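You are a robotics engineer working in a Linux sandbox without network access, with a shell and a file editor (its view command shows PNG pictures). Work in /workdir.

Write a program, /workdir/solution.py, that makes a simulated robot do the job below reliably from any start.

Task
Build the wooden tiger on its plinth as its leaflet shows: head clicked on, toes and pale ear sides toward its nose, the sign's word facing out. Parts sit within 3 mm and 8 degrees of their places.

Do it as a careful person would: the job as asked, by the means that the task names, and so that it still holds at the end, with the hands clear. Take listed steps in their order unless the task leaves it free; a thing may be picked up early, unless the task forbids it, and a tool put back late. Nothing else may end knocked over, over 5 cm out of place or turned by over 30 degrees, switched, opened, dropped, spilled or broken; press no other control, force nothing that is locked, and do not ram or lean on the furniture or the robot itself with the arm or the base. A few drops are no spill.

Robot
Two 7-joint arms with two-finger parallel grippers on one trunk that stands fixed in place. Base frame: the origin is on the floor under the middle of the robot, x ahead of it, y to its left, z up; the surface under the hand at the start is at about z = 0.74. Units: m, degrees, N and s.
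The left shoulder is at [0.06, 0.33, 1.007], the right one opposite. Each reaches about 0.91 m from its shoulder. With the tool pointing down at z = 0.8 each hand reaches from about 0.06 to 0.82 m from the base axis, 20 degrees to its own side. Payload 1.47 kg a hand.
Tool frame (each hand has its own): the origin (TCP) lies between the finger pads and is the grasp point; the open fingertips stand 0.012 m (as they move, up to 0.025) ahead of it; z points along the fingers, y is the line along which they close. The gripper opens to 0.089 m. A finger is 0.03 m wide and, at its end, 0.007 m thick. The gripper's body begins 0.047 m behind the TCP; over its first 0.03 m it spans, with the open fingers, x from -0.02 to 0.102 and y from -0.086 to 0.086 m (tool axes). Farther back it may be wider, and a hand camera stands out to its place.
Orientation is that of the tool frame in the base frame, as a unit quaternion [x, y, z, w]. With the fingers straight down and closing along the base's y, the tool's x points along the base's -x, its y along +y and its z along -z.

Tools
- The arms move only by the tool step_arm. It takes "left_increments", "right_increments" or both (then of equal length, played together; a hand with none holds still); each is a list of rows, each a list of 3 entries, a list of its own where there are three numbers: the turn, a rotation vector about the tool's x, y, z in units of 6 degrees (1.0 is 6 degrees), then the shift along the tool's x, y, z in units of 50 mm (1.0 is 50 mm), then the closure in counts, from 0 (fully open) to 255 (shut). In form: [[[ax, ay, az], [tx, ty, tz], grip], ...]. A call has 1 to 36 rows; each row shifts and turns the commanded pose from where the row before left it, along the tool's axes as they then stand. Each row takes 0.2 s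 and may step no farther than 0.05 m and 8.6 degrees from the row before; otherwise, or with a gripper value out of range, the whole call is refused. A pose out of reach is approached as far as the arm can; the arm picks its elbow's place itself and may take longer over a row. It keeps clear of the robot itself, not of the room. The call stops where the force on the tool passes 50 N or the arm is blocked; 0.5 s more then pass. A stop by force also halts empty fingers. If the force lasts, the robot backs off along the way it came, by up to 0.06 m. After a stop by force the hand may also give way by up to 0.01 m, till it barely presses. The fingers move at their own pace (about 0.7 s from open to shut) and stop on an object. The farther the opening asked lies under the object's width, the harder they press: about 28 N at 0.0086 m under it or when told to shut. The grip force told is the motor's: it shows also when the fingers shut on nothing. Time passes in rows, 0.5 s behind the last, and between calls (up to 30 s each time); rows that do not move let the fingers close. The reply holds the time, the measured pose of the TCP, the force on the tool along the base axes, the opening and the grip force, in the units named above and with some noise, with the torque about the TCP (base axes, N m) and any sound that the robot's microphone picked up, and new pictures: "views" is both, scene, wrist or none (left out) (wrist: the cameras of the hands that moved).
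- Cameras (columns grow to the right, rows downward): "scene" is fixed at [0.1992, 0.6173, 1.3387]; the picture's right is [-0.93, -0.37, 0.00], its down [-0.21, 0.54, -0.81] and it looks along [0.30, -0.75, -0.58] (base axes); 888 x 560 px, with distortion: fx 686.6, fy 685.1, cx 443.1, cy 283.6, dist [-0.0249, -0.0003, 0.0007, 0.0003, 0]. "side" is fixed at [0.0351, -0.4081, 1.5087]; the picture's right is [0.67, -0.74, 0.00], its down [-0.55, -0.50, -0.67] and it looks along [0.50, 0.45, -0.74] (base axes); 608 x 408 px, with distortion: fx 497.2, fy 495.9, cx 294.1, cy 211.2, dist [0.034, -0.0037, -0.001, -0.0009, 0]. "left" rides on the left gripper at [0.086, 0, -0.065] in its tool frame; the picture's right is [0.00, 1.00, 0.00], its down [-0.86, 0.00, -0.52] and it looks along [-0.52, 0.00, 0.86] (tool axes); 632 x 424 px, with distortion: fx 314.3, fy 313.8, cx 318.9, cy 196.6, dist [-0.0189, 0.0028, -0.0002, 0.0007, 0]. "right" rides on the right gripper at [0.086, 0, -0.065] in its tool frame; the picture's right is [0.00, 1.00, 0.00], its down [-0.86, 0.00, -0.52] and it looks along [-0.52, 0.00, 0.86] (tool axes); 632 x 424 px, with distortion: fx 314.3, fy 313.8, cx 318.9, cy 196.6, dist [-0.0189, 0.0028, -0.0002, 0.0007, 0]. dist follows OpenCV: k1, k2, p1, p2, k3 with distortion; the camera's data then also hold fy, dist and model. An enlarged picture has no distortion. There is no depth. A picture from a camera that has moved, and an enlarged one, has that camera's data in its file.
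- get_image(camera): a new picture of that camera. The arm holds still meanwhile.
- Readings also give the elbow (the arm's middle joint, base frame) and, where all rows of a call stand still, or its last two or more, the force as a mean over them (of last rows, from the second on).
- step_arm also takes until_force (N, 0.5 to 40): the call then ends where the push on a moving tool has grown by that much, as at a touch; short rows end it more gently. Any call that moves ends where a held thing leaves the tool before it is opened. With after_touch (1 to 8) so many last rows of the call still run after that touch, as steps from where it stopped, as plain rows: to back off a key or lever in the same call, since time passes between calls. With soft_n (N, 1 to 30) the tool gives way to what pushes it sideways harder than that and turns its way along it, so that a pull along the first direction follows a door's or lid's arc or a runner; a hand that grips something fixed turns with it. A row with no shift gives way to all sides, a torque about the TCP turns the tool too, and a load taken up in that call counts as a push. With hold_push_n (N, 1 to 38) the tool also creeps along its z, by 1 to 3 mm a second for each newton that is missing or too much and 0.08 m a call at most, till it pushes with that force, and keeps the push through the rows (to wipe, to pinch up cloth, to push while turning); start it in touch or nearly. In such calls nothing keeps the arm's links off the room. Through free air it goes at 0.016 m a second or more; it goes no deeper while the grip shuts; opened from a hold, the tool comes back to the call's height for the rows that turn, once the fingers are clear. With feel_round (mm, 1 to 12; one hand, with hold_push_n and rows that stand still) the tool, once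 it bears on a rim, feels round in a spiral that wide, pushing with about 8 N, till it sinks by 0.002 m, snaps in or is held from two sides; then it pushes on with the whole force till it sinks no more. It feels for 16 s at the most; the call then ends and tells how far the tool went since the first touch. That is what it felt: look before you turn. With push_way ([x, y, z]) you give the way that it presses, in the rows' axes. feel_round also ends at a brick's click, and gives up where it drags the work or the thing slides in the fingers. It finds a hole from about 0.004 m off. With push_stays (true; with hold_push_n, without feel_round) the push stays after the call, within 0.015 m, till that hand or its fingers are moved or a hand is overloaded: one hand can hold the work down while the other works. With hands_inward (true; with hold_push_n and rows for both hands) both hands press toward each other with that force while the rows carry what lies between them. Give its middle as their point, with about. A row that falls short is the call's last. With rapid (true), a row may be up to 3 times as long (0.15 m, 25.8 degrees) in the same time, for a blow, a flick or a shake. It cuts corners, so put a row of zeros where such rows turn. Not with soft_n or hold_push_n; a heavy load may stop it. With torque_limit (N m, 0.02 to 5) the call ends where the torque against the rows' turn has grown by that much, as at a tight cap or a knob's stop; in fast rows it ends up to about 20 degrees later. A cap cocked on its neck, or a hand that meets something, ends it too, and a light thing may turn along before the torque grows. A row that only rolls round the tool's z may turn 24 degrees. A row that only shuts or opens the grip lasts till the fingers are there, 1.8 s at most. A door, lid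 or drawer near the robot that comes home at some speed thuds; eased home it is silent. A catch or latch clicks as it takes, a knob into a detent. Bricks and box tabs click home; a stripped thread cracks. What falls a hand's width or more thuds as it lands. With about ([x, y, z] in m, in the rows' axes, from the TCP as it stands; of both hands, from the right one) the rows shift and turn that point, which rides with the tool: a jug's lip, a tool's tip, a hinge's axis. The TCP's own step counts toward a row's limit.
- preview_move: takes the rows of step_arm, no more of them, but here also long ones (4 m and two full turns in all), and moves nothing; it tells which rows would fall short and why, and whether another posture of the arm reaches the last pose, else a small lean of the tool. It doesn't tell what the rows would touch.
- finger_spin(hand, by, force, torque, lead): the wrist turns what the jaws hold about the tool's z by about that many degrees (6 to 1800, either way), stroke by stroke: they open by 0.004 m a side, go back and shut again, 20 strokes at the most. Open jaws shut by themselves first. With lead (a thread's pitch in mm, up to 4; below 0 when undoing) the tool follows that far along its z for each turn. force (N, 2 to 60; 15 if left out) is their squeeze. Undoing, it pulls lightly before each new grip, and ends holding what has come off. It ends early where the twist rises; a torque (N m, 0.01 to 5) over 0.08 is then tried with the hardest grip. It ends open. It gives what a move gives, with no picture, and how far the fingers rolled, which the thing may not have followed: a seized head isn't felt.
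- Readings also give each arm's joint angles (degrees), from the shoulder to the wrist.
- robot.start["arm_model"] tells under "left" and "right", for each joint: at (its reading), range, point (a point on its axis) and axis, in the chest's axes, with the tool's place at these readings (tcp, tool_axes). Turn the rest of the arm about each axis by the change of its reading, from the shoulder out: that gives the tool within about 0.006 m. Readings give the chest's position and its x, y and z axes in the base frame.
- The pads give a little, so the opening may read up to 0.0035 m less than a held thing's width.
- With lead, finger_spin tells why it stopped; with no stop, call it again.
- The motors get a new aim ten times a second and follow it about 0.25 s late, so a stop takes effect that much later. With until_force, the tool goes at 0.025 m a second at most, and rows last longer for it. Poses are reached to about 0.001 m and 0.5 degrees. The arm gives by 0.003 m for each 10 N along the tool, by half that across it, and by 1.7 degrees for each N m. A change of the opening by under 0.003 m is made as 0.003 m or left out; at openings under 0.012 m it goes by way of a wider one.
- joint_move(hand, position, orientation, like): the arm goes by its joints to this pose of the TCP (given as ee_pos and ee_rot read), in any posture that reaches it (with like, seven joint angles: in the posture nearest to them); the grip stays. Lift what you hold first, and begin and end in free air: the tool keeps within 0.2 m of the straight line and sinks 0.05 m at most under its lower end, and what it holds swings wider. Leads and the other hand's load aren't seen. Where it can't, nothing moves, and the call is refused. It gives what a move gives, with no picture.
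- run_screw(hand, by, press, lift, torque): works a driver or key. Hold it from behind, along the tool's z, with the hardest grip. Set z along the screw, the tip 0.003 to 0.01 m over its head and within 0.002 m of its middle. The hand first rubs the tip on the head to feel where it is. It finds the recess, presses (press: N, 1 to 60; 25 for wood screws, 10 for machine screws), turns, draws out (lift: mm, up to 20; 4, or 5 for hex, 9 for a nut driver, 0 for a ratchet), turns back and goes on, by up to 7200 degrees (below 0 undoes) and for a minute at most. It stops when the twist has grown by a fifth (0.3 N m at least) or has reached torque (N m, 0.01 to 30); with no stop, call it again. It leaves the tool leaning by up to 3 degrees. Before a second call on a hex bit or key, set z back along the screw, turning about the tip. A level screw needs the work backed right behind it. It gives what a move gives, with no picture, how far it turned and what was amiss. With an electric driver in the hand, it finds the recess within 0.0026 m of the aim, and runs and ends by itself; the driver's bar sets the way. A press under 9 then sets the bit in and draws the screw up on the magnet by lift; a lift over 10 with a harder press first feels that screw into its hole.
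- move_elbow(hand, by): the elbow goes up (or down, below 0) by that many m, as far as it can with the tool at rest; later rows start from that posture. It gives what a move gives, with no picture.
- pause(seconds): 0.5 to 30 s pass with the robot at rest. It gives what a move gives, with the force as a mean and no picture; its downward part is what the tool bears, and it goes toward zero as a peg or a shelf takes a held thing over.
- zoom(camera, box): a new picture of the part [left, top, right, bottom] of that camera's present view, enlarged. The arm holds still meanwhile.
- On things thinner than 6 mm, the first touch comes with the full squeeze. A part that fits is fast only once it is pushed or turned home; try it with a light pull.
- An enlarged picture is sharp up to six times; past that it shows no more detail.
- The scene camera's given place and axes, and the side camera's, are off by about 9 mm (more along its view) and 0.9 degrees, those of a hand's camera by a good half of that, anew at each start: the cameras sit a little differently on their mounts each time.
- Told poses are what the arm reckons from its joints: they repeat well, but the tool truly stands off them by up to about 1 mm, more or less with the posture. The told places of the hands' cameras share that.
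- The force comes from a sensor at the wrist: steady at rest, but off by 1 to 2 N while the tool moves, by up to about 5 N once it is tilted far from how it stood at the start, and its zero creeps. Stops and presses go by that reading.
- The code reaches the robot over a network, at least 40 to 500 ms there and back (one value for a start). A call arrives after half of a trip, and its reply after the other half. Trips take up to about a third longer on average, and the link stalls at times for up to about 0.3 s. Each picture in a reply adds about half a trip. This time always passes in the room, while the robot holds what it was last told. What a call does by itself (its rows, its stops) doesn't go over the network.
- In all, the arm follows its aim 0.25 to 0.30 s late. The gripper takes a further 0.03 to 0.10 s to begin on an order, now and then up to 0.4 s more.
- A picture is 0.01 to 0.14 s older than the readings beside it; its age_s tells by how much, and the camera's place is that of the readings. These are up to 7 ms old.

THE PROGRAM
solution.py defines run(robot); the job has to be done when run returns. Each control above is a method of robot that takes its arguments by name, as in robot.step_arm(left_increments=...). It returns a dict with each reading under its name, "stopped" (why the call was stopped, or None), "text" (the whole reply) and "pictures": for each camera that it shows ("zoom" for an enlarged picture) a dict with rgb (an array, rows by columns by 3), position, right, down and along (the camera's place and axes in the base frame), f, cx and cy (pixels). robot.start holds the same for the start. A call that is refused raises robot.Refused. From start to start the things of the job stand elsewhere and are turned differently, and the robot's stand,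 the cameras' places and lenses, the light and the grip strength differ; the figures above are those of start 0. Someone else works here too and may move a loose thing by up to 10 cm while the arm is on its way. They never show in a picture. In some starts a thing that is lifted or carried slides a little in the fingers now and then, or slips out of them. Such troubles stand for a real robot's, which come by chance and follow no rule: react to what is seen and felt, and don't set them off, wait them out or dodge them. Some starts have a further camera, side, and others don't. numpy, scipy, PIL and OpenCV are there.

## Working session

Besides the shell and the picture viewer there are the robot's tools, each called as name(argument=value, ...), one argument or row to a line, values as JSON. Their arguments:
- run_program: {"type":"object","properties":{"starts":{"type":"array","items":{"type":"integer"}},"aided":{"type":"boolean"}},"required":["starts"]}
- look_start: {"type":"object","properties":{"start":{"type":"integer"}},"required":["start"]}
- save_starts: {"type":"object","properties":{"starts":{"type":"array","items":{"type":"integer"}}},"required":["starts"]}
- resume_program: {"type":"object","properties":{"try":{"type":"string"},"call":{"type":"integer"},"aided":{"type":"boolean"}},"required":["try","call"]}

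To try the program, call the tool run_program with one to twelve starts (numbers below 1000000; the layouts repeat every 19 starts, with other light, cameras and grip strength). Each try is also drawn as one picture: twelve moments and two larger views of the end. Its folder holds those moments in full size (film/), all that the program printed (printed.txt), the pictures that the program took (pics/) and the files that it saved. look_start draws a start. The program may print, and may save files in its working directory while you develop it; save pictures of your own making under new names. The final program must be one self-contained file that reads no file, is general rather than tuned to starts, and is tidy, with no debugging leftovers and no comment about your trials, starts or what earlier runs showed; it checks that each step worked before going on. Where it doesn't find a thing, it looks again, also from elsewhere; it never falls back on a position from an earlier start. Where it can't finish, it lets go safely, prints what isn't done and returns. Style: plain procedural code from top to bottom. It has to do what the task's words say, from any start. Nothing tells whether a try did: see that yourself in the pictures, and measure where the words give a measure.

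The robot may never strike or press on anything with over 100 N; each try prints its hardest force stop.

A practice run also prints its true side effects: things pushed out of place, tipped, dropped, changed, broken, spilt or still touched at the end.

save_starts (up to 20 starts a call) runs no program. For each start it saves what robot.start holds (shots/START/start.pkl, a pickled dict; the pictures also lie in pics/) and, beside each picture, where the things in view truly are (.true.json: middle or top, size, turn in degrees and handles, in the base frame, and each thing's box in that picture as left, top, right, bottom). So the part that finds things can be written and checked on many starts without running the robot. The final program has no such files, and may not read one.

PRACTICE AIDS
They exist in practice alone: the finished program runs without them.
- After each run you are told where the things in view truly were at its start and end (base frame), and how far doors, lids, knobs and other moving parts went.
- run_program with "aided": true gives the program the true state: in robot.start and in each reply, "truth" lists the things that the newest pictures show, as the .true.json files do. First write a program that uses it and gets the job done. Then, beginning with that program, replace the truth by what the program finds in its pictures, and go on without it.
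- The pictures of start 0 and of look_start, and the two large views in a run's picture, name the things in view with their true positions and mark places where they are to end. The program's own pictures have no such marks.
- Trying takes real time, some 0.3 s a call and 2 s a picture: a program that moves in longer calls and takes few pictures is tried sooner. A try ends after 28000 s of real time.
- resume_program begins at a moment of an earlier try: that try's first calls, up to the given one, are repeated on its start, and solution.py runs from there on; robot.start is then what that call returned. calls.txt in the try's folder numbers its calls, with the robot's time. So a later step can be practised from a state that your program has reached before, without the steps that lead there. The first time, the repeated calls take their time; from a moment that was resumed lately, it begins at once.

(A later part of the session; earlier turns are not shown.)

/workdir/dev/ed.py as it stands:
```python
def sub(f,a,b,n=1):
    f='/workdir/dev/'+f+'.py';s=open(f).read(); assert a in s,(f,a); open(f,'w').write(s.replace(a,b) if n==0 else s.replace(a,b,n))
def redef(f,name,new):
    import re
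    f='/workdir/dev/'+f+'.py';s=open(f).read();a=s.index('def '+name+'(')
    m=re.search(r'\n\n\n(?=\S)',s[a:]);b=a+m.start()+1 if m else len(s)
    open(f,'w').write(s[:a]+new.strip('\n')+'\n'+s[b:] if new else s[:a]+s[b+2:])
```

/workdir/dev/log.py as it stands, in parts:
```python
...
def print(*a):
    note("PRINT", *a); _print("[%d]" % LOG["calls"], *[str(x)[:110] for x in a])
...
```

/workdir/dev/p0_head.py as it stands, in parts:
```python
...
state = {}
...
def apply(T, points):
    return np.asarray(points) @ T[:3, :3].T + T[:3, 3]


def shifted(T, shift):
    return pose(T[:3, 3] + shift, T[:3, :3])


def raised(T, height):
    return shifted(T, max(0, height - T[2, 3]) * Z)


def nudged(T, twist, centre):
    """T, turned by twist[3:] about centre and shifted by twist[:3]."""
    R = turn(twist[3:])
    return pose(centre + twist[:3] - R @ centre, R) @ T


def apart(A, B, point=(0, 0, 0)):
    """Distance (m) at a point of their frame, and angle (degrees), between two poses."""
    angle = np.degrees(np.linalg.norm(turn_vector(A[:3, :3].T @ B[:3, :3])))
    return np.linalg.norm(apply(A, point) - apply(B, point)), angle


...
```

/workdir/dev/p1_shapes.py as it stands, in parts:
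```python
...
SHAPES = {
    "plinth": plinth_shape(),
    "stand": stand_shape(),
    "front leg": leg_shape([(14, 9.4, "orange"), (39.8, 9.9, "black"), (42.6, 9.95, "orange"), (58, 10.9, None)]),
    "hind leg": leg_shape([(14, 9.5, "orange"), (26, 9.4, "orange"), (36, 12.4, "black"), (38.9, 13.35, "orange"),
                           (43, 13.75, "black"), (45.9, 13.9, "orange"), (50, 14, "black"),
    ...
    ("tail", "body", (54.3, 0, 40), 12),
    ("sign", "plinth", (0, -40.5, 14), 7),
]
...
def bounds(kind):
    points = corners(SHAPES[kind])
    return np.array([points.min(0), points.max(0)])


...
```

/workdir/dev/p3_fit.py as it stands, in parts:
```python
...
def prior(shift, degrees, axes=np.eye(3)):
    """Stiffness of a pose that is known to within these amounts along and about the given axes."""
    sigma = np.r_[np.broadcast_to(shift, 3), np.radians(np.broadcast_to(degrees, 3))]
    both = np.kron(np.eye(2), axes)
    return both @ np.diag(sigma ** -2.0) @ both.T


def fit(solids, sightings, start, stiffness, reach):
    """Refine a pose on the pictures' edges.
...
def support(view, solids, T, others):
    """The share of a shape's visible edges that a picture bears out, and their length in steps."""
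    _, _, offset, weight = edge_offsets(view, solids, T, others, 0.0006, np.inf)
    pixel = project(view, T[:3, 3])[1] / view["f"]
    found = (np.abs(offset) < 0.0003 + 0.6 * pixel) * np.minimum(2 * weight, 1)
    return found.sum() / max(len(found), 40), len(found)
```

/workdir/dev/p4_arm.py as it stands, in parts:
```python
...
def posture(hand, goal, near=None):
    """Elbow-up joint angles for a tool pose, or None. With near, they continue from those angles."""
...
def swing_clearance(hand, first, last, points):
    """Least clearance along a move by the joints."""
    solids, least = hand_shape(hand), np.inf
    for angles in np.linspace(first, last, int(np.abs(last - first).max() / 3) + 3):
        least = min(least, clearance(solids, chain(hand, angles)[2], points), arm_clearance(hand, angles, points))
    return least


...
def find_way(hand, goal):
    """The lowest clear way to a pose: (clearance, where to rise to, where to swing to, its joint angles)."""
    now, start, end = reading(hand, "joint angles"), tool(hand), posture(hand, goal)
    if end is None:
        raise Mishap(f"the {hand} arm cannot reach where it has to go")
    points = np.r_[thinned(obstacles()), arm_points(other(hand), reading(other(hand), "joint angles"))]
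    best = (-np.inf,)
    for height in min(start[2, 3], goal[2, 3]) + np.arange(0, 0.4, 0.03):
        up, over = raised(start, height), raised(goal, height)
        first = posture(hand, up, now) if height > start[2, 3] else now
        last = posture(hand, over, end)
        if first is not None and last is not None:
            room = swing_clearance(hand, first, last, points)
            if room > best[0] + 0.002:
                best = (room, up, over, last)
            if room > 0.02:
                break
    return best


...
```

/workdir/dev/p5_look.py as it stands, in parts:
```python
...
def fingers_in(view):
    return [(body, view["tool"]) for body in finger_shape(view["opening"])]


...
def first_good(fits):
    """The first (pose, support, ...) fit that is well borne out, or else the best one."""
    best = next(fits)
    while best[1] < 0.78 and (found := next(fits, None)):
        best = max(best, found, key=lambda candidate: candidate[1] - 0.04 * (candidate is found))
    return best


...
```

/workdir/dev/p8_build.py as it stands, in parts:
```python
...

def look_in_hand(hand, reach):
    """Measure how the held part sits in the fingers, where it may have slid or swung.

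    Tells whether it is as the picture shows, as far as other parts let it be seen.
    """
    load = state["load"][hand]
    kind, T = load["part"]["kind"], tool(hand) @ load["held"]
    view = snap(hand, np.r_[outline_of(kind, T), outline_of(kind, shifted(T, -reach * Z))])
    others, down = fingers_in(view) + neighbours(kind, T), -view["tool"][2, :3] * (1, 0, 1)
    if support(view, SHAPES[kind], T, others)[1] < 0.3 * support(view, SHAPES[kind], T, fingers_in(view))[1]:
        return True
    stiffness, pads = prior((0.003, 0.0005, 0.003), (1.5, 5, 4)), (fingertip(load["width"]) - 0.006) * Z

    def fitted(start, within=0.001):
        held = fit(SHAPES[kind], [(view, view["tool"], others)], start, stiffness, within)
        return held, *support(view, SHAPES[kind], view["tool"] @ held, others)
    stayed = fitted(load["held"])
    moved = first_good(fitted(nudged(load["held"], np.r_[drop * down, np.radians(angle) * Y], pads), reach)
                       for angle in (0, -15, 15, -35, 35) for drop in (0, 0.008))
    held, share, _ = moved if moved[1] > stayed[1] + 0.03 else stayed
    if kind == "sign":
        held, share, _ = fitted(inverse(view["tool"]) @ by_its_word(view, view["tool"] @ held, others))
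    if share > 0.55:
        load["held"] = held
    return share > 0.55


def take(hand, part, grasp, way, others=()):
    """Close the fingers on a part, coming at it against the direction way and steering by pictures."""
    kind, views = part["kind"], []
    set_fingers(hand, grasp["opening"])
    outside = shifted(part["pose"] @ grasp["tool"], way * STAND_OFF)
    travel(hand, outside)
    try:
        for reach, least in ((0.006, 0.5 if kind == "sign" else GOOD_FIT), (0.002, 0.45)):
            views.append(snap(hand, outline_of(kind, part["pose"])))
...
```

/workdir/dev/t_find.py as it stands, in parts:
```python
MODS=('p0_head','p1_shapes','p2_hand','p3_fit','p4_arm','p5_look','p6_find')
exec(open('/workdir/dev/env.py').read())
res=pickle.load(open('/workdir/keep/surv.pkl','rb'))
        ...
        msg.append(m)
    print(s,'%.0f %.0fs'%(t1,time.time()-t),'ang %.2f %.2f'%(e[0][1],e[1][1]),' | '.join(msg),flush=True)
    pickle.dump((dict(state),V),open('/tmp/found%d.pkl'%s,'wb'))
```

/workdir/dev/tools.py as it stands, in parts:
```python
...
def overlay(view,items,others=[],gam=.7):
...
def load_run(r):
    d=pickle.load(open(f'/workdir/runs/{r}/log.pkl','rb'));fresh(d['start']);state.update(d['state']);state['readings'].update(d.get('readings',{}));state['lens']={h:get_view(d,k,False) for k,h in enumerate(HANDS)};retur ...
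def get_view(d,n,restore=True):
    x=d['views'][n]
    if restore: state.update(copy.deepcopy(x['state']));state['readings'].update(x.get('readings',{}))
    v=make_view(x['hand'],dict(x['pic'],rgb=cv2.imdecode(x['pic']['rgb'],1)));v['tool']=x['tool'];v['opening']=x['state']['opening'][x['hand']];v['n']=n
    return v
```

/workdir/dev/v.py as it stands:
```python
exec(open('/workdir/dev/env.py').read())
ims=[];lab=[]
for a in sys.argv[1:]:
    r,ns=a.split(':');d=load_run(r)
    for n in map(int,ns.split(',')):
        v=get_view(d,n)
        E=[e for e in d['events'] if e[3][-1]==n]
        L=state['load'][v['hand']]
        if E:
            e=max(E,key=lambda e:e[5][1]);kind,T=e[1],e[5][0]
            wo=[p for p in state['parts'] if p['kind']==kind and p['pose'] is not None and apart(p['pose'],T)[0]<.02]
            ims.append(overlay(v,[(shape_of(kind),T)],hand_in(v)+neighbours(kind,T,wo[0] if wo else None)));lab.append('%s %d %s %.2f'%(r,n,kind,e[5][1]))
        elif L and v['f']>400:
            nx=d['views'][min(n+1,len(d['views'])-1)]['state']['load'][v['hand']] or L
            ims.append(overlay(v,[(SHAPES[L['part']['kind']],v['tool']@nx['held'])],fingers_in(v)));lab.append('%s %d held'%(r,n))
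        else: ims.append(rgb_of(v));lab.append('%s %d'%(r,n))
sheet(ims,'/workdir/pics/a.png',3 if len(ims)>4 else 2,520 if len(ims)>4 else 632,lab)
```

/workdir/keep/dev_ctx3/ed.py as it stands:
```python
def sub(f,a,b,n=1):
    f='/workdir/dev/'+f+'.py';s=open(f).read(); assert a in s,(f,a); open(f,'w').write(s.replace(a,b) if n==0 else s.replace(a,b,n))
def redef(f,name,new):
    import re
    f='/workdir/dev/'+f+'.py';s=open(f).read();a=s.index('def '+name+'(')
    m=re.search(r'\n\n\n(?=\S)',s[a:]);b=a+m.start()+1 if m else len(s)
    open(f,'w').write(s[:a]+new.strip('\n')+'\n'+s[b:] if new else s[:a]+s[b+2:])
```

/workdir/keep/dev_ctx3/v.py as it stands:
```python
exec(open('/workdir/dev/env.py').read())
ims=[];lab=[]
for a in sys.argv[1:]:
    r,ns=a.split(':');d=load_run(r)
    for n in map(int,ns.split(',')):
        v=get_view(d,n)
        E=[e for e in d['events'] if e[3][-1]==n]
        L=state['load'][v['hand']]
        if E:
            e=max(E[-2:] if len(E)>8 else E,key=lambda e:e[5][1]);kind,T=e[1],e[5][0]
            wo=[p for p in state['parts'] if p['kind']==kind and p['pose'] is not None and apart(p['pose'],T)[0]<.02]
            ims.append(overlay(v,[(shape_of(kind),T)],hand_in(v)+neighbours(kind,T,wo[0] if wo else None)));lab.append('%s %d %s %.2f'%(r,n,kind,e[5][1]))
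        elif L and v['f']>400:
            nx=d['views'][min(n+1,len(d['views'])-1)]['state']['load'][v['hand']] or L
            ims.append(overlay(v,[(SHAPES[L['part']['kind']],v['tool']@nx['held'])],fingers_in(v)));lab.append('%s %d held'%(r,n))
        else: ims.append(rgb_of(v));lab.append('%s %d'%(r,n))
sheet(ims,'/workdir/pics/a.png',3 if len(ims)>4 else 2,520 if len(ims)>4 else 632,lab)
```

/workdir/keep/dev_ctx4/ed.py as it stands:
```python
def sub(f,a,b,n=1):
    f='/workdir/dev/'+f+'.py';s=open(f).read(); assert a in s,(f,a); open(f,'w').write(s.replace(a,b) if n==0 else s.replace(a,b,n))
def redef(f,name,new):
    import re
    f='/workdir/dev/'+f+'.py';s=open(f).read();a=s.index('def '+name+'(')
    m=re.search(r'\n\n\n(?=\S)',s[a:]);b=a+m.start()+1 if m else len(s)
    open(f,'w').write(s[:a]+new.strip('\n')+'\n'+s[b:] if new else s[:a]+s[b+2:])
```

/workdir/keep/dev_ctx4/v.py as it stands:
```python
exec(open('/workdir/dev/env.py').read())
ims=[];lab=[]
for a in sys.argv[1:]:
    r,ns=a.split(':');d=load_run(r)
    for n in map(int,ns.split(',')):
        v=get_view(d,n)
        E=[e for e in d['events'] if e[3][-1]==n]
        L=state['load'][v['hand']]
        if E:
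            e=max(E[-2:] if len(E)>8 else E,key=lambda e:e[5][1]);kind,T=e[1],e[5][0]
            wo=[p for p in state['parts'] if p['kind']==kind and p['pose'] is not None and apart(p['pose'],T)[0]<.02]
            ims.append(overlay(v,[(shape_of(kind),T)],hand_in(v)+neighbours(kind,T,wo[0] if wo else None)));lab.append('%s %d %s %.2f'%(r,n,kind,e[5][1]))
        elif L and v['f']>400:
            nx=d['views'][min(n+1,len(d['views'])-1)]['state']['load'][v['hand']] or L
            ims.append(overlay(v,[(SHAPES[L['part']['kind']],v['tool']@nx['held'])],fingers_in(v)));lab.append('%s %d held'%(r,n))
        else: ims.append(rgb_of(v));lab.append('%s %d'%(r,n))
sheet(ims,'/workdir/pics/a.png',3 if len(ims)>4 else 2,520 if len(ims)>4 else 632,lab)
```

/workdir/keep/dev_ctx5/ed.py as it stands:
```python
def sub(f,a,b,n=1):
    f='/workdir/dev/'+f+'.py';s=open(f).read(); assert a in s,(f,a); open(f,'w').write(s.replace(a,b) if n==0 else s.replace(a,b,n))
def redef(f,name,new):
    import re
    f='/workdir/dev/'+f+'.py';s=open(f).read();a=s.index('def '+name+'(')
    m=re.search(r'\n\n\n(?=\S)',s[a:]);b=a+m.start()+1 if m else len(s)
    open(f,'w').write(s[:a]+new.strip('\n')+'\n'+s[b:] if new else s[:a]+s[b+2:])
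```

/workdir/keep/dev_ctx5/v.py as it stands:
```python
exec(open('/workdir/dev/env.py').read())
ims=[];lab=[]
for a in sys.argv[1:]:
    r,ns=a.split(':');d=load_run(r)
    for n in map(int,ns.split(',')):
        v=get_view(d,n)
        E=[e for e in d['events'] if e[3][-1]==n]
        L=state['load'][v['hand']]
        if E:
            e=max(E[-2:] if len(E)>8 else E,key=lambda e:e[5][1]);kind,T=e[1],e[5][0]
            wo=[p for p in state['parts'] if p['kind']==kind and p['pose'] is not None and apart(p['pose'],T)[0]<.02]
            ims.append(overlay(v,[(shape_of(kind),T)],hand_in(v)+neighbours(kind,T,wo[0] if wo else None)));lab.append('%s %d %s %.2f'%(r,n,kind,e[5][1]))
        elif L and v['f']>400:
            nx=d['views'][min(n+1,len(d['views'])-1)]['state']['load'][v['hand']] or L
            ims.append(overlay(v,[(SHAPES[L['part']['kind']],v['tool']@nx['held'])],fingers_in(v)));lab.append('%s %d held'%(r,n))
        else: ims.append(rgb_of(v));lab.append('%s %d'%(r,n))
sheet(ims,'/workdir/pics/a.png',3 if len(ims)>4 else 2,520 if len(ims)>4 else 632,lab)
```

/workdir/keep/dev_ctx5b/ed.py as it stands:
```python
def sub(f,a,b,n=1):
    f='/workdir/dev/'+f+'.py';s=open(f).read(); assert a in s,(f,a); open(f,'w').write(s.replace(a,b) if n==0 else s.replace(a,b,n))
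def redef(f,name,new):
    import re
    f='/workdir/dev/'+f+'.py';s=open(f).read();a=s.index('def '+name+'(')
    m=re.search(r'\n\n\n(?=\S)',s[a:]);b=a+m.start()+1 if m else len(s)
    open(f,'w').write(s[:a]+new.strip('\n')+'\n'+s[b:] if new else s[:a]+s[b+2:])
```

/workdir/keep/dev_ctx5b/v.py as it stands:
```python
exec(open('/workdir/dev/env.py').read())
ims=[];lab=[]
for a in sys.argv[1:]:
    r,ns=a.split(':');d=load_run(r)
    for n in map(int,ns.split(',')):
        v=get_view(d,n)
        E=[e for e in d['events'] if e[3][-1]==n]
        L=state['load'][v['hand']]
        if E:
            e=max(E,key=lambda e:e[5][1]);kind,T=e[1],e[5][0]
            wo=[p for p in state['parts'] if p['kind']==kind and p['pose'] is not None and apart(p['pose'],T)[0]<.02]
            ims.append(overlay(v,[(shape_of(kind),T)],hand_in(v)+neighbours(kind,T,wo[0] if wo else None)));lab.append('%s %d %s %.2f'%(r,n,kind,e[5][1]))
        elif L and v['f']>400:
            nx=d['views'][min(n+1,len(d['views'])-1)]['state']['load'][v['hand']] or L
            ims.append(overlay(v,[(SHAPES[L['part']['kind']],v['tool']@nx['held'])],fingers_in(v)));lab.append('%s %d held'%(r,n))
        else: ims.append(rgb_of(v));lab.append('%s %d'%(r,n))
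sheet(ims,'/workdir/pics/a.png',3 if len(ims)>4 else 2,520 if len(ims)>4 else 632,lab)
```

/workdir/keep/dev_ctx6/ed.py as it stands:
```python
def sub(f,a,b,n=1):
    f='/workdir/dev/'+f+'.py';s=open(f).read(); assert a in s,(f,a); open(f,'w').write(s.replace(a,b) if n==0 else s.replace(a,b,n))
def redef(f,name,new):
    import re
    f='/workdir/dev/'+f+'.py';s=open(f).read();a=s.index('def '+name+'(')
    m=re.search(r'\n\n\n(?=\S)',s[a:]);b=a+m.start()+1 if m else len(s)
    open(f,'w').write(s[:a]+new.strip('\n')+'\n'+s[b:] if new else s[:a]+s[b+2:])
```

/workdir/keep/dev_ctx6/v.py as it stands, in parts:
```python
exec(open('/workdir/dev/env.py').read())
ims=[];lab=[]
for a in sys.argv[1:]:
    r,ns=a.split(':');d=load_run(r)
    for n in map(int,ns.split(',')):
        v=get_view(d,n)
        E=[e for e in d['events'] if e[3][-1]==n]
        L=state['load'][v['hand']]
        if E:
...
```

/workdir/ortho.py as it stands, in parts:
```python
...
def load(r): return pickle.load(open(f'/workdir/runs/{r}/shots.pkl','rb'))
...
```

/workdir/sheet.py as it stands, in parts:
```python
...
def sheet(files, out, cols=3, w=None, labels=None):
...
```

```bash
cd /workdir/dev; PYTHONPATH=. python - <<'EOF'
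from ed import *
sub('p4_arm','''    best = (-np.inf,)
    for height in min(start[2, 3], goal[2, 3]) + np.arange(0, 0.4, 0.03):
        up, over = raised(start, height), raised(goal, height)
        first = posture(hand, up, now) if height > start[2, 3] else now
        last = posture(hand, over, end)
        if first is not None and last is not None:
            room = swing_clearance(hand, first, last, points)
            if room > best[0] + 0.002:
                best = (room, up, over, last)
            if room > 0.02:
                break
    return best
''','''    best, up, first, over, last = (-np.inf,), start, now, goal, end
    for height in min(start[2, 3], goal[2, 3]) + np.arange(0, 0.4, 0.03):
        if height > start[2, 3] and (angles := posture(hand, raised(start, height), now)) is not None:
            up, first = raised(start, height), angles
        if (angles := posture(hand, raised(goal, height), end)) is not None:
            over, last = raised(goal, height), angles
        room = swing_clearance(hand, first, last, points)
        if room > best[0] + 0.002:
            best = (room, up, over, last)
        if room > 0.02:
            break
    return best
''')
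sub('p1_shapes','("sign", "plinth", (0, -40.5, 14), 7)','("sign", "plinth", (0, -41, 14), 7)')
EOF
cd ..; grep -B3 -A6 "REFUSED" runs/023_start113/log.txt | cut -c1-600; grep -v "^\S* \S*     [lr] " runs/023_start114/log.txt | awk -F'[][ ]' '$2>=290 && $2<=310 || $2>=372' | cut -c1-120
```

```text
[383 761s]   in hand [111] (-0.0 0.3 -0.3)(1.2 -0.8 -0.9) 0.92
[383 761s] PASS left
[384 768s]   low way (0 13 23 26 50 74 99) off (-0.7 0.3 -0.5)(0.1 -0.0 -0.0)
[385 769s] REFUSED joint_move {'hand': 'left', 'position': [0.45144901868952786, 0.03409362109139297, 1.0012501426586513], 'like': [23.70573015542558, -9.453367802236636, -0.6261311099826425, 133.10037482513087, 59.849788767706194, 49.044846810443076, 71.33159193303771], 'orientation': [0.6653718488472422, 0.6294377811095239, -0.25501271687728705, 0.30993047075817903]} ['(36 9 -0 114 -0 58 -144)', '(-43 -40 1 120 0 99 3)'] it found no way there; nothing moved
[388 776s]   in hand [112] (-0.5 0.2 0.4)(0.8 -0.4 -0.2) 0.96
[388 776s] take right tail (17 0 81) slant 47 cost 0.0
[391 780s]   measure tail [113] (1.2 -0.7 -0.2)(-0.1 1.2 -1.3) 0.80 339 
[394 785s]   measure tail [113, 114] (-0.8 1.5 -1.7)(0.2 -0.3 0.1) 0.91 368 
[396 788s]   gap 12.0 of 12.0
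[398 791s]   passed True
[290 572s]   measure ear [80] (0.4 -0.0 -0.7)(-0.0 1.7 -0.0) 0.98 451 
[290 572s] MOUNTED 7 ear (-0.4 0.0 -0.7)(-0.0 -1.7 -0.0)
[290 572s]   plan ear 3.1 cpu 4
[290 572s] take right ear (0 -3 45) slant 14 cost 0.7
[294 584s]   measure ear [81] (-1.1 1.3 0.2)(0.1 0.1 0.4) 0.99 238 
[297 589s]   measure ear [81, 82] (0.0 0.0 0.2)(-0.2 -1.1 -0.6) 0.89 267 
[299 592s]   gap 7.9 of 7.8
[301 598s]   low way (0 -0 -0 -0 -5 -5 -5 14 36 55 75 97 109) off (0.5 0.3 -0.6)(-0.1 0.1 0.0)
[301 598s]   tight way right -8
[302 600s]   tight way right 10
[307 610s]   in hand [83] (0.2 0.2 -0.1)(0.6 1.0 0.2) 0.82
[308 610s]   measure head [84] (1.0 -0.5 -0.2)(0.1 0.2 -0.0) 0.98 512 
[372 736s]   measure sign [99, 100] (-0.1 -0.3 1.4)(-0.4 0.1 -1.2) 0.69 966 x19
[374 741s]   gap 70.1 of 70.0
[376 749s]   low way (0 -0 -3 -7 -7 -7 -7 -7 -7 -7 -7 -7 -7 -7 -7 -7 -7 -7 -7 -3 11 29 48 72) off (0.7 -0.7 0.6)(0.2 -0.
[378 752s]   in hand [101] (-0.7 0.0 1.5)(0.3 0.1 -0.6) 0.97
[379 752s]   measure plinth [102] (-1.1 0.2 -1.0)(0.2 0.3 0.1) 0.82 736 
[379 752s]   tight way right 13
[382 758s]   in hand [103] (0.0 0.0 0.0)(0.0 0.0 0.0) -1.00
[383 758s]   measure plinth [104, 102] (0.0 0.0 -0.1)(0.1 0.1 -0.0) 0.83 732 
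[383 758s] push sign home (549.6 112.6 795.3)
[388 770s]   pushed sign (0.4 0.3 -1.6)(0.4 0.1 0.1)
[391 773s]   measure sign [105] (0.5 0.1 -0.8)(-0.1 -0.2 -0.2) 0.96 822 
[391 773s] MOUNTED 10 sign (-0.5 -0.1 -0.8)(0.1 0.2 -0.2)
[391 773s]   tight way right 9
[392 775s]   tight way right 13
[394 781s]   confirm sign 10 [106] (0.4 -0.5 -0.1)(0.3 -0.0 0.1) 1.00/1034 1.00/1034 
[396 784s]   confirm tail 9 [107] (-1.3 2.0 0.4)(-0.6 -0.8 -0.2) 0.92/534 
[397 784s]   confirm ear 8 [108] (1.3 -0.4 -1.4)(0.6 -0.4 2.6) 0.99/201 0.64/306 
[398 784s]   confirm ear 7 [109] (3.6 -0.7 -0.8)(-0.4 -2.4 1.6) 0.97/156 0.60/255 
[400 792s]   confirm head 6 [110] (-0.1 2.7 1.1)(-1.0 -0.4 -0.1) 0.95/467 
[402 797s] PRINT The tiger is built.
```

```bash
cd /workdir; grep -v "^\S* \S*     [lr] " runs/023_start112/log.txt | grep -B7 -A9 "SET ASIDE" | cut -c1-120; grep -v "^\S* \S*     [lr] " runs/023_start108/log.txt | grep -B7 -A9 "SET ASIDE" | cut -c1-120;  grep -v "^\S* \S*     [lr] " runs/023_start115/log.txt | grep -B9 -A9 "SET ASIDE" | cut -c1-120
```

```text
[188 341s]   measure ruff [59, 60] (0.7 -0.5 -1.8)(-0.4 -1.0 -0.4) 0.80 706 
[190 344s]   gap 45.2 of 48.8
[192 350s]   low way (0 0 0 0 4 14 32 41 46 60 71 88 108 128) off (-0.5 0.1 -0.4)(0.1 -0.0 0.0)
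[194 352s]   in hand [61] (0.0 0.0 0.0)(0.0 0.0 0.0) 0.52
[195 352s]   in hand [62] (0.0 0.0 0.0)(0.0 0.0 0.0) 0.52
[196 352s]   in hand [63] (0.0 0.0 0.0)(0.0 0.0 0.0) 0.52
[197 352s]   in hand [64] (0.0 0.0 0.0)(0.0 0.0 0.0) 0.52
[197 352s] SET ASIDE right
[198 358s]   low way (0 0 0 0) off (-1.8 -0.3 -1.4)(-0.0 0.2 -0.1)
[200 361s]   in hand [65] (0.8 0.1 -0.8)(0.1 0.4 0.1) 0.67
[205 370s]   measure ruff [66] (-0.8 0.1 2.4)(-0.1 0.6 0.1) 0.94 635 
[205 370s]   plan ruff 0.7 cpu 1
[205 370s] take right ruff (-0 0 26) slant 1 cost 0.4
[207 372s]   measure ruff [67] (0.6 0.1 0.8)(-0.0 -0.6 -1.1) 0.95 633 
[210 376s]   measure ruff [67, 68] (-0.3 0.0 -0.6)(0.0 0.2 -0.3) 0.92 713 
[212 379s]   gap 45.2 of 48.8
[214 384s]   low way (0 2 14 27 40 40 40 40 40 64 88 112) off (-0.1 0.3 -0.7)(0.0 0.0 0.0)
--
[240 425s]   measure head [74, 75] (0.2 0.1 0.6)(-0.1 -0.1 0.1) 0.99 847 
[242 428s]   gap 56.0 of 56.0
[244 436s]   low way (0 -12 -12 -12 -12 -12 -12 -12 -12 -12 -12 -12 -12 -12 -12 -12 -12 -12 -12 -12 -12 -12 -2 22 45) of
[246 437s]   in hand [76] (0.0 0.0 0.0)(0.0 0.0 0.0) 0.30
[247 437s]   in hand [77] (0.0 0.0 0.0)(0.0 0.0 0.0) 0.30
[248 437s]   in hand [78] (0.0 0.0 0.0)(0.0 0.0 0.0) 0.30
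[249 437s]   in hand [79] (0.0 0.0 0.0)(0.0 0.0 0.0) 0.30
[249 437s] SET ASIDE left
[250 445s]   low way (0 0 0 0 0 0) off (-0.5 -0.3 0.8)(0.1 0.1 0.0)
[252 446s]   in hand [80] (0.0 0.0 0.0)(0.0 0.0 0.0) 0.31
[257 453s]   measure head [81] (8.0 -8.3 0.9)(-0.5 -0.3 -0.1) 0.87 730 x2
[257 453s]   plan head 0.0 cpu 0
[257 453s] take left head (-0 0 38) slant 1 cost 0.0
[260 459s]   measure head [82] (1.1 -1.4 0.3)(0.3 0.1 0.1) 1.00 626 
[263 463s]   measure head [82, 83] (0.3 0.0 0.6)(0.3 -0.1 -0.2) 0.90 628 
[264 466s]   gap 56.0 of 56.0
[266 472s]   low way (0 0 3 2 0 0 0 0 7 25 46 67 90 113 131 139 146) off (0.1 -0.1 -1.8)(0.0 0.1 0.1)
[187 292s]   measure ruff [59, 60] (-0.4 0.3 -1.2)(0.4 0.5 -0.2) 0.93 711 
[189 295s]   gap 45.5 of 48.8
[191 299s]   low way (0 0 9 33 56 68 83 103 117 119) off (-0.8 0.3 -0.3)(-0.0 -0.1 0.1)
[194 301s]   in hand [61] (-0.1 0.2 -4.2)(-0.3 0.4 0.3) 0.82
[195 301s]   in hand [62] (0.2 0.0 -0.2)(-0.0 0.2 0.3) 0.82
[195 301s] PASS right
[195 301s]   passed False
[195 301s] SET ASIDE right
[198 307s]   in hand [63] (0.0 0.0 -0.0)(-0.1 0.0 -0.0) 0.66
[203 316s]   measure ruff [64] (-0.2 0.1 1.6)(-0.2 0.1 0.1) 0.95 632 
[203 316s]   plan ruff 0.8 cpu 1
[203 316s] take right ruff (-0 0 26) slant 0 cost 0.4
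[206 319s]   measure ruff [65] (0.3 0.0 0.7)(0.2 -0.2 -0.5) 0.97 630 
[209 322s]   measure ruff [65, 66] (-0.3 -0.2 -0.9)(-0.1 0.4 -0.3) 0.94 710 
[211 325s]   gap 45.2 of 48.8
[213 330s]   low way (0 19 21 21 21 41 65 90 106) off (0.5 0.9 -0.3)(-0.0 0.1 0.0)
[215 332s]   in hand [67] (0.8 0.1 -0.8)(0.2 0.6 -0.3) 0.81
[294 598s]   measure ear [81, 82] (1.0 0.1 1.8)(-0.6 -0.1 0.8) 0.86 260 
[296 601s]   gap 7.9 of 7.8
[298 608s]   low way (0 0 3 0 -0 -1 -3 3 3 6 24 47 70 93 116 140 159 176 190) off (-0.1 0.0 -1.2)(-0.1 -0.1 -0.0)
[302 612s]   in hand [83] (-0.2 -0.1 0.3)(-0.5 1.0 -0.3) 0.97
[303 612s]   measure head [84] (2.6 -0.1 1.7)(-0.1 -0.2 0.1) 0.99 571 
[306 616s]   in hand [85] (-0.1 0.0 0.1)(0.0 0.4 -0.1) 0.96
[307 616s]   in hand [86] (-0.0 -0.0 0.0)(-0.0 0.0 -0.0) 0.96
[307 616s] PASS right
[307 616s]   passed False
[307 616s] SET ASIDE right
[308 623s]   low way (0 -6 -20 -25 -25 -25 -25 -25 -25 -25 -25 -25) off (-0.4 -0.1 0.8)(0.0 -0.0 0.1)
[311 626s]   in hand [87] (0.5 -0.1 -0.8)(0.0 -0.2 0.1) 0.97
[316 636s]   measure ear [88] (-1.5 -1.0 0.6)(1.0 -0.8 0.1) 0.99 277 
[316 636s]   plan ear 1.1 cpu 1
[316 636s] take right ear (0 -8 39) slant 1 cost 0.5
[319 640s]   measure ear [89] (0.5 0.6 1.3)(-0.5 0.2 0.1) 0.98 281 
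[322 645s]   measure ear [89, 90] (0.1 0.2 0.5)(0.0 -0.0 0.2) 0.94 313 
[324 648s]   gap 7.9 of 7.8
[326 655s]   low way (0 0 0 0 0 0 0 0 6 27 49 67 90 110 118 134 156 179 197 201) off (0.0 0.9 -2.2)(-0.4 -0.2 -0.1)
```

```bash
cd /workdir; export OMP_NUM_THREADS=1 OPENBLAS_NUM_THREADS=1; python dev/v.py 023_start112:61,75,76,80; grep -E "in hand" runs/023_start112/log.txt | cut -c1-100 | head -40
```

```text
[59 132s]   in hand [26] (-0.9 -0.0 0.9)(0.0 0.3 0.1) 0.84
[64 136s]   in hand [28] (-0.1 -0.0 0.1)(0.0 0.0 0.1) 0.85
[86 167s]   in hand [33] (0.9 -0.0 -0.4)(0.2 0.1 -0.5) 0.81
[91 173s]   in hand [35] (-0.1 -0.0 0.2)(0.0 -0.0 0.1) 0.84
[111 212s]   in hand [40] (0.9 0.1 -0.9)(-0.3 0.1 0.2) 0.88
[115 216s]   in hand [42] (0.0 0.0 -0.1)(-0.0 0.0 -0.0) 0.88
[139 258s]   in hand [47] (-1.0 0.2 0.1)(-0.9 -0.0 0.3) 0.87
[144 263s]   in hand [49] (0.1 0.0 -0.2)(0.0 -0.1 -0.0) 0.88
[167 307s]   in hand [54] (-0.4 0.0 0.1)(0.1 -0.0 0.1) 0.88
[172 312s]   in hand [56] (0.0 0.1 0.0)(-0.0 -0.0 -0.1) 0.86
[194 352s]   in hand [61] (0.0 0.0 0.0)(0.0 0.0 0.0) 0.52
[195 352s]   in hand [62] (0.0 0.0 0.0)(0.0 0.0 0.0) 0.52
[196 352s]   in hand [63] (0.0 0.0 0.0)(0.0 0.0 0.0) 0.52
[197 352s]   in hand [64] (0.0 0.0 0.0)(0.0 0.0 0.0) 0.52
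[200 361s]   in hand [65] (0.8 0.1 -0.8)(0.1 0.4 0.1) 0.67
[217 388s]   in hand [69] (0.7 0.0 -0.3)(-0.0 0.8 0.0) 0.55
[221 392s]   in hand [71] (0.2 0.0 -0.3)(-0.1 -0.1 0.5) 0.77
[246 437s]   in hand [76] (0.0 0.0 0.0)(0.0 0.0 0.0) 0.30
[247 437s]   in hand [77] (0.0 0.0 0.0)(0.0 0.0 0.0) 0.30
[248 437s]   in hand [78] (0.0 0.0 0.0)(0.0 0.0 0.0) 0.30
[249 437s]   in hand [79] (0.0 0.0 0.0)(0.0 0.0 0.0) 0.30
[252 446s]   in hand [80] (0.0 0.0 0.0)(0.0 0.0 0.0) 0.31
[270 475s]   in hand [84] (-0.6 0.1 -0.0)(-0.3 0.2 -0.3) 0.77
[275 480s]   in hand [86] (-0.0 0.0 0.0)(-0.1 -0.0 -0.1) 0.83
[309 540s]   in hand [92] (-0.6 0.1 0.6)(1.1 0.6 0.8) 0.98
[314 545s]   in hand [94] (0.3 -0.0 -0.5)(0.1 0.7 0.2) 0.96
[337 578s]   in hand [99] (-1.1 -0.1 -0.2)(1.2 0.7 1.4) 0.91
[342 583s]   in hand [101] (-0.3 -0.0 0.3)(0.1 0.5 0.3) 0.88
[361 623s]   in hand [106] (-0.0 0.1 -0.3)(-0.2 0.2 0.2) 0.93
[365 634s]   in hand [107] (-0.3 0.0 0.9)(-0.2 1.7 -0.1) 0.95
[381 659s]   in hand [110] (-0.1 0.1 -0.6)(-0.0 -0.2 -0.3) 0.95
[386 664s]   in hand [112] (0.0 0.0 0.0)(-0.1 0.1 -0.1) 0.96
[410 707s]   in hand [117] (-0.1 -0.1 0.5)(0.5 -0.2 -0.2) 0.76
[415 717s]   in hand [119] (0.0 0.0 0.0)(0.0 0.0 0.0) -1.00
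[455 772s]   in hand [121] (-3.4 0.1 9.9)(-0.7 -0.0 -0.1) 0.73
[460 778s]   in hand [123] (0.0 0.0 0.0)(0.0 0.0 0.0) -1.00
```

View /workdir/pics/a.png

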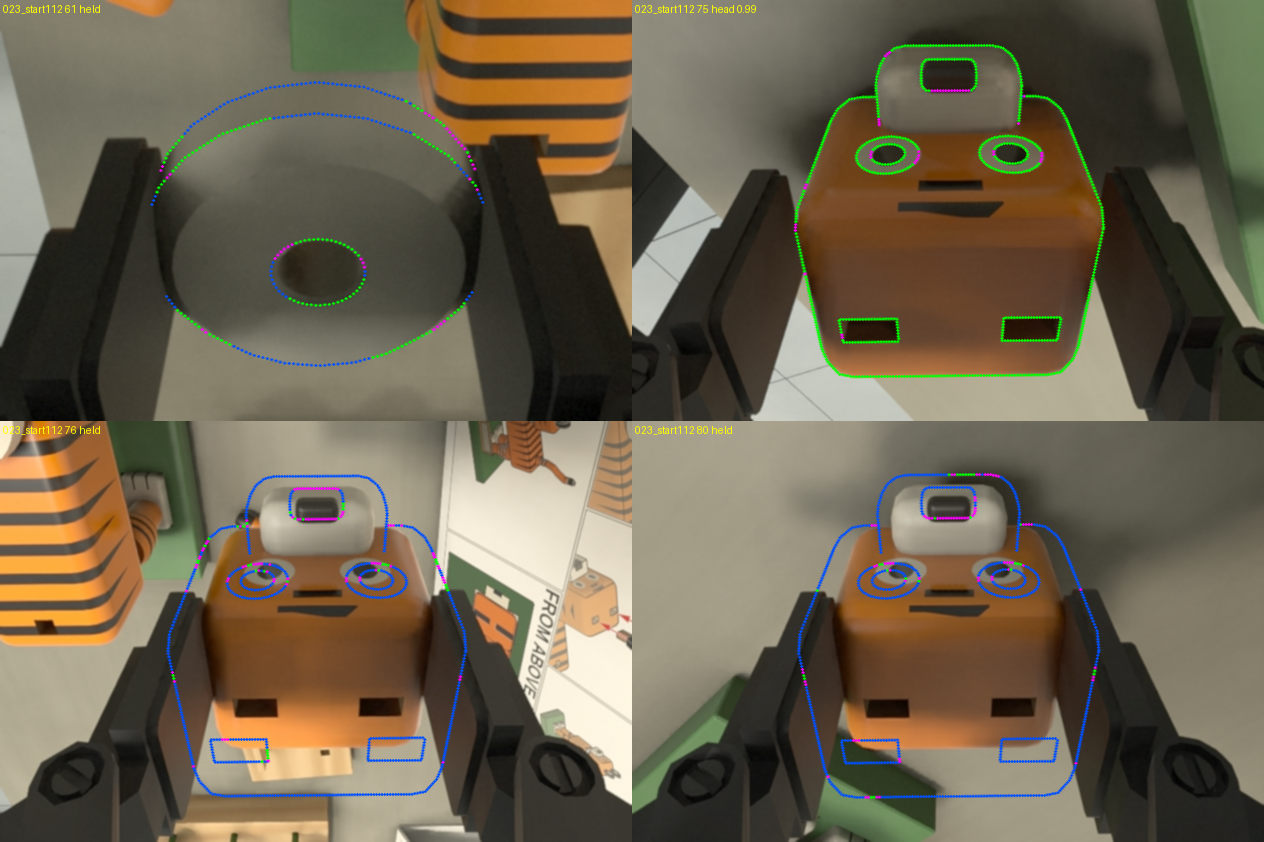

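```bash
cd /workdir; export OMP_NUM_THREADS=1 OPENBLAS_NUM_THREADS=1; cat > /tmp/t5.py <<'EOF'
import glob,re,copy
exec(open('/workdir/dev/env.py').read())
src=open('/workdir/dev/p8_build.py').read()
src=src[src.index('def look_in_hand'):src.index('def take(')].replace('return share > 0.55','return share').replace('if share > 0.55:','if 1:')
exec(src.replace('look_in_hand','old'))
new=src.replace('look_in_hand','new').replace('''    moved = first_good(fitted(nudged(load["held"], np.r_[drop * down, np.radians(angle) * Y], pads), reach)
                       for angle in (0, -15, 15, -35, 35) for drop in (0, 0.008))
''','''    slips = [np.r_[drop * down + aside * np.cross(down, Y), np.radians(angle) * Y] for aside in (0, -0.009, 0.009)
             for angle in (0, -15, 15, -35, 35) for drop in (0, 0.008, 0.016) if not (angle and (aside or drop > 0.01))]
    moved = first_good(fitted(nudged(load["held"], slip, pads), reach) for slip in slips)
''')
assert new!=src.replace('look_in_hand','new')
exec(new)
for f in sorted(glob.glob('/workdir/runs/02[0-3]*/log.txt'))[int(sys.argv[1])::2]:
    r=f.split('/')[3]
    ns=[(int(m.group(1)),float(m.group(2))) for m in re.finditer(r'in hand \[(\d+)\] \(.*\) (\S+)',open(f).read())]
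    ns=[n for n,s in ns if 0<=s<0.78]
    if not ns: continue
    d=load_run(r);seen=set()
    for n in ns:
        v=get_view(d,n);h=v['hand'];L=state['load'][h];H=L['held']
        snap=lambda *a:v
        tool=lambda h:v['tool']
        a=old(h,.006);A=L['held'];L['held']=H
        b=new(h,.006);B=L['held']
        k=L['part']['kind'];m=bounds(k).mean(0)
        if apart(A,B,m)[0]>.0005 or a<.56: print(r[4:],n,k,'%.2f %.2f'%(a,b),((apply(A,m)-apply(H,m))*1e3).round(1),((apply(B,m)-apply(H,m))*1e3).round(1),'%.0f %.0f'%(apart(A,H)[1],apart(B,H)[1]),flush=True)
EOF
python /tmp/t5.py 0 > /tmp/o0 2>&1 & python /tmp/t5.py 1 > /tmp/o1 2>&1; wait; cat /tmp/o0 /tmp/o1
```

```text
start24 101 sign 0.75 0.82 [0.  0.2 2.7] [-9.3  0.   9.5] 9 5
start28 140 sign 0.74 0.82 [-0.8  0.1  1.8] [-7.5  0.   8.5] 1 4
start36 101 sign 0.67 0.82 [-0.1 -0.1  0.5] [-7.1  0.1  8.2] 0 4
start104 101 sign 0.75 0.81 [-0.5  0.   0.4] [-7.6 -0.   7. ] 1 4
start108 126 sign 0.67 0.74 [-0.3 -0.   0.3] [-7.1 -0.1  7.1] 1 3
start110 108 tail 0.54 0.72 [-0.9  0.1 -0.3] [ 5.2 -0.2 -1.3] 0 4
start110 109 tail 0.57 0.65 [0.8 0.2 4.5] [ 5.9 -0.3 -1.8] 3 3
start110 120 sign 0.66 0.74 [ 0.1  0.  -0. ] [-7.4 -0.   7. ] 0 4
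start112 61 ruff 0.52 0.52 [ 0.8  0.2 -0.8] [ 0.8  0.2 -0.8] 1 1
start112 62 ruff 0.52 0.52 [ 0.8  0.2 -0.8] [ 0.8  0.2 -0.8] 1 1
start112 63 ruff 0.52 0.52 [ 0.8  0.2 -0.8] [ 0.8  0.2 -0.8] 1 1
start112 64 ruff 0.52 0.52 [ 0.8  0.2 -0.8] [ 0.8  0.2 -0.8] 1 1
start112 69 ruff 0.55 0.55 [ 0.7  0.  -0.3] [ 0.7  0.  -0.3] 1 1
start112 76 head 0.30 0.86 [-4.1  0.5 13.2] [-11.5   0.   20.3] 7 0
start112 77 head 0.30 0.86 [-4.1  0.5 13.2] [-11.5   0.1  20.3] 7 0
start112 78 head 0.30 0.86 [-4.1  0.5 13.3] [-11.5   0.   20.3] 7 0
start112 79 head 0.30 0.86 [-4.1  0.5 13.2] [-11.5   0.1  20.3] 7 0
start112 80 head 0.24 0.88 [-2.3 -0.7 12.6] [-11.4   0.   20.2] 6 0
start112 117 sign 0.76 0.82 [-0.1 -0.1  0.5] [-7.1 -0.   7.4] 1 4
start56 125 sign 0.67 0.81 [-0.3  0.1  0.3] [-6.9  0.   6.5] 1 4
start103 122 sign 0.75 0.82 [-0.2  0.1 -0. ] [-7.   0.   6.4] 0 3
start113 122 sign 0.76 0.83 [-0.5 -0.1  0.5] [-7.2 -0.   6.9] 1 3
```

```bash
cd /workdir; export OMP_NUM_THREADS=1 OPENBLAS_NUM_THREADS=1; awk -F'[][ ]' '$2>=410' runs/023_start112/log.txt | grep -v confirm | cut -c1-100; cat > /tmp/t6.py <<'EOF'
import glob,re,copy
exec(open('/workdir/dev/env.py').read())
ims=[];lab=[]
for r,n in(('023_start112',117),('023_start112',121),('021_start36',101)):
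    d=load_run(r);v=get_view(d,n);h=v['hand'];H=state['load'][h]['held']
    for s in((0,0,0),(-.007,0,.007)):
        T=fit(SHAPES['sign'],[(v,v['tool'],fingers_in(v))],shifted(H,np.array(s)),prior((0.003, 0.0005, 0.003), (1.5, 5, 4)),.003)
        ims.append(overlay(v,[(SHAPES['sign'],v['tool']@T)],fingers_in(v)));lab.append('%s %d %s %.2f'%(r,n,((T-H)[:3,3]*1e3).round(1),support(v,SHAPES['sign'],v['tool']@T,fingers_in(v))[0]))
sheet(ims,'/workdir/pics/a.png',2,632,lab)
EOF
python /tmp/t6.py
```

```text
[410 707s]   in hand [117] (-0.1 -0.1 0.5)(0.5 -0.2 -0.2) 0.76
[411 707s]   measure plinth [118] (2.3 -2.1 0.0)(0.0 -0.5 0.2) 0.77 881 x19
[415 717s]   in hand [119] (0.0 0.0 0.0)(0.0 0.0 0.0) -1.00
[416 717s]   measure plinth [120, 118] (-0.1 -0.0 0.1)(0.1 -0.2 0.2) 0.82 893 x4
[416 717s] push sign home (452.2 58.6 794.4)
[421 726s]     r {'until_f': 4} rel (-0.1 0.1 5.9) F (-0.8 0.0 0.3) (0.01 -0.01 -0.01) gap 0.07 TOUC
[426 732s]     r {'until_f': 4} rel (-0.7 -0.6 5.6) F (-0.3 0.4 0.0) (0.02 -0.01 0.00) gap 0.07 TOUC
[429 737s]     r {'until_f': 4} rel (0.1 0.7 9.1) F (-0.5 -0.5 0.3) (0.02 -0.06 0.00) gap 0.07 TOUCH
[434 743s]     r {'until_f': 4} rel (1.3 -0.0 9.4) F (-1.5 -0.1 0.0) (0.03 -0.01 -0.02) gap 0.07 TOU
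[439 749s]     r {'until_f': 4} rel (-0.9 0.8 9.0) F (2.0 -0.9 0.7) (0.03 -0.14 -0.07) gap 0.07 TOUC
[444 757s]     r {'until_f': 4} rel (1.8 0.7 9.4) F (-0.9 -0.2 0.2) (0.00 -0.04 0.00) gap 0.07 TOUCH
[449 763s]     r {'until_f': 4} rel (-0.7 -0.6 9.2) F (-0.5 0.0 0.6) (0.04 -0.08 0.01) gap 0.07 TOUC
[449 763s]   pushed sign (-0.7 -0.6 9.2)(-0.0 0.2 0.4)
[455 772s]   in hand [121] (-3.4 0.1 9.9)(-0.7 -0.0 -0.1) 0.73
[456 772s]   measure plinth [122] (-0.1 -0.2 -0.2)(0.0 -0.1 0.1) 0.78 981 
[460 778s]   in hand [123] (0.0 0.0 0.0)(0.0 0.0 0.0) -1.00
[461 778s]   measure plinth [124, 122] (0.0 -0.0 -0.0)(0.0 -0.0 -0.0) 0.79 972 
[461 778s] push sign home (452.6 58.1 804.5)
[466 786s]     r {'until_f': 4} rel (-0.5 -0.5 7.8) F (-1.0 0.1 0.4) (-0.02 0.01 -0.01) gap 0.07 TOU
[471 792s]     r {'until_f': 4} rel (0.6 -0.6 7.8) F (-0.5 0.0 0.6) (0.00 -0.07 0.01) gap 0.07 TOUCH
[476 798s]     r {'until_f': 4} rel (0.7 -0.5 7.8) F (-0.6 0.1 0.8) (0.01 -0.05 0.01) gap 0.07 TOUCH
[481 804s]     r {'until_f': 4} rel (1.5 -0.1 7.8) F (-0.6 0.1 0.2) (0.05 -0.06 0.02) gap 0.07 TOUCH
[486 810s]     r {'until_f': 4} rel (1.9 -0.2 8.1) F (-0.6 -0.1 0.1) (0.03 -0.08 0.02) gap 0.07 TOUC
[491 816s]     r {'until_f': 4} rel (1.7 1.4 7.9) F (-0.3 0.2 0.1) (0.04 -0.06 0.02) gap 0.07 TOUCH 
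[496 822s]     r {'until_f': 4} rel (0.9 1.5 7.8) F (-0.3 -0.2 0.7) (0.08 -0.01 0.02) gap 0.07 TOUCH
[499 826s]     r {'until_f': 4} rel (-0.3 0.9 7.3) F (-0.7 -0.1 -0.1) (0.01 -0.06 0.02) gap 0.07 TOU
[504 832s]     r {'until_f': 4} rel (-1.1 0.8 6.8) F (-0.5 -0.5 0.3) (0.00 -0.07 0.01) gap 0.07 TOUC
[509 840s]     r {'until_f': 4} rel (-1.3 0.3 -0.2) F (-0.8 -0.1 0.4) (0.06 -0.10 0.03) gap 0.07 TOU
[509 840s]   pushed sign (-1.3 0.3 -0.2)(-0.3 0.1 -0.3)
[512 843s]   measure sign [125] (-1.0 0.2 -1.1)(0.0 -0.4 -0.3) 0.99 836 
[512 843s] MOUNTED 10 sign (-0.2 -1.0 -1.1)(0.4 0.0 -0.3)
[525 876s] PRINT The tiger is built.
```

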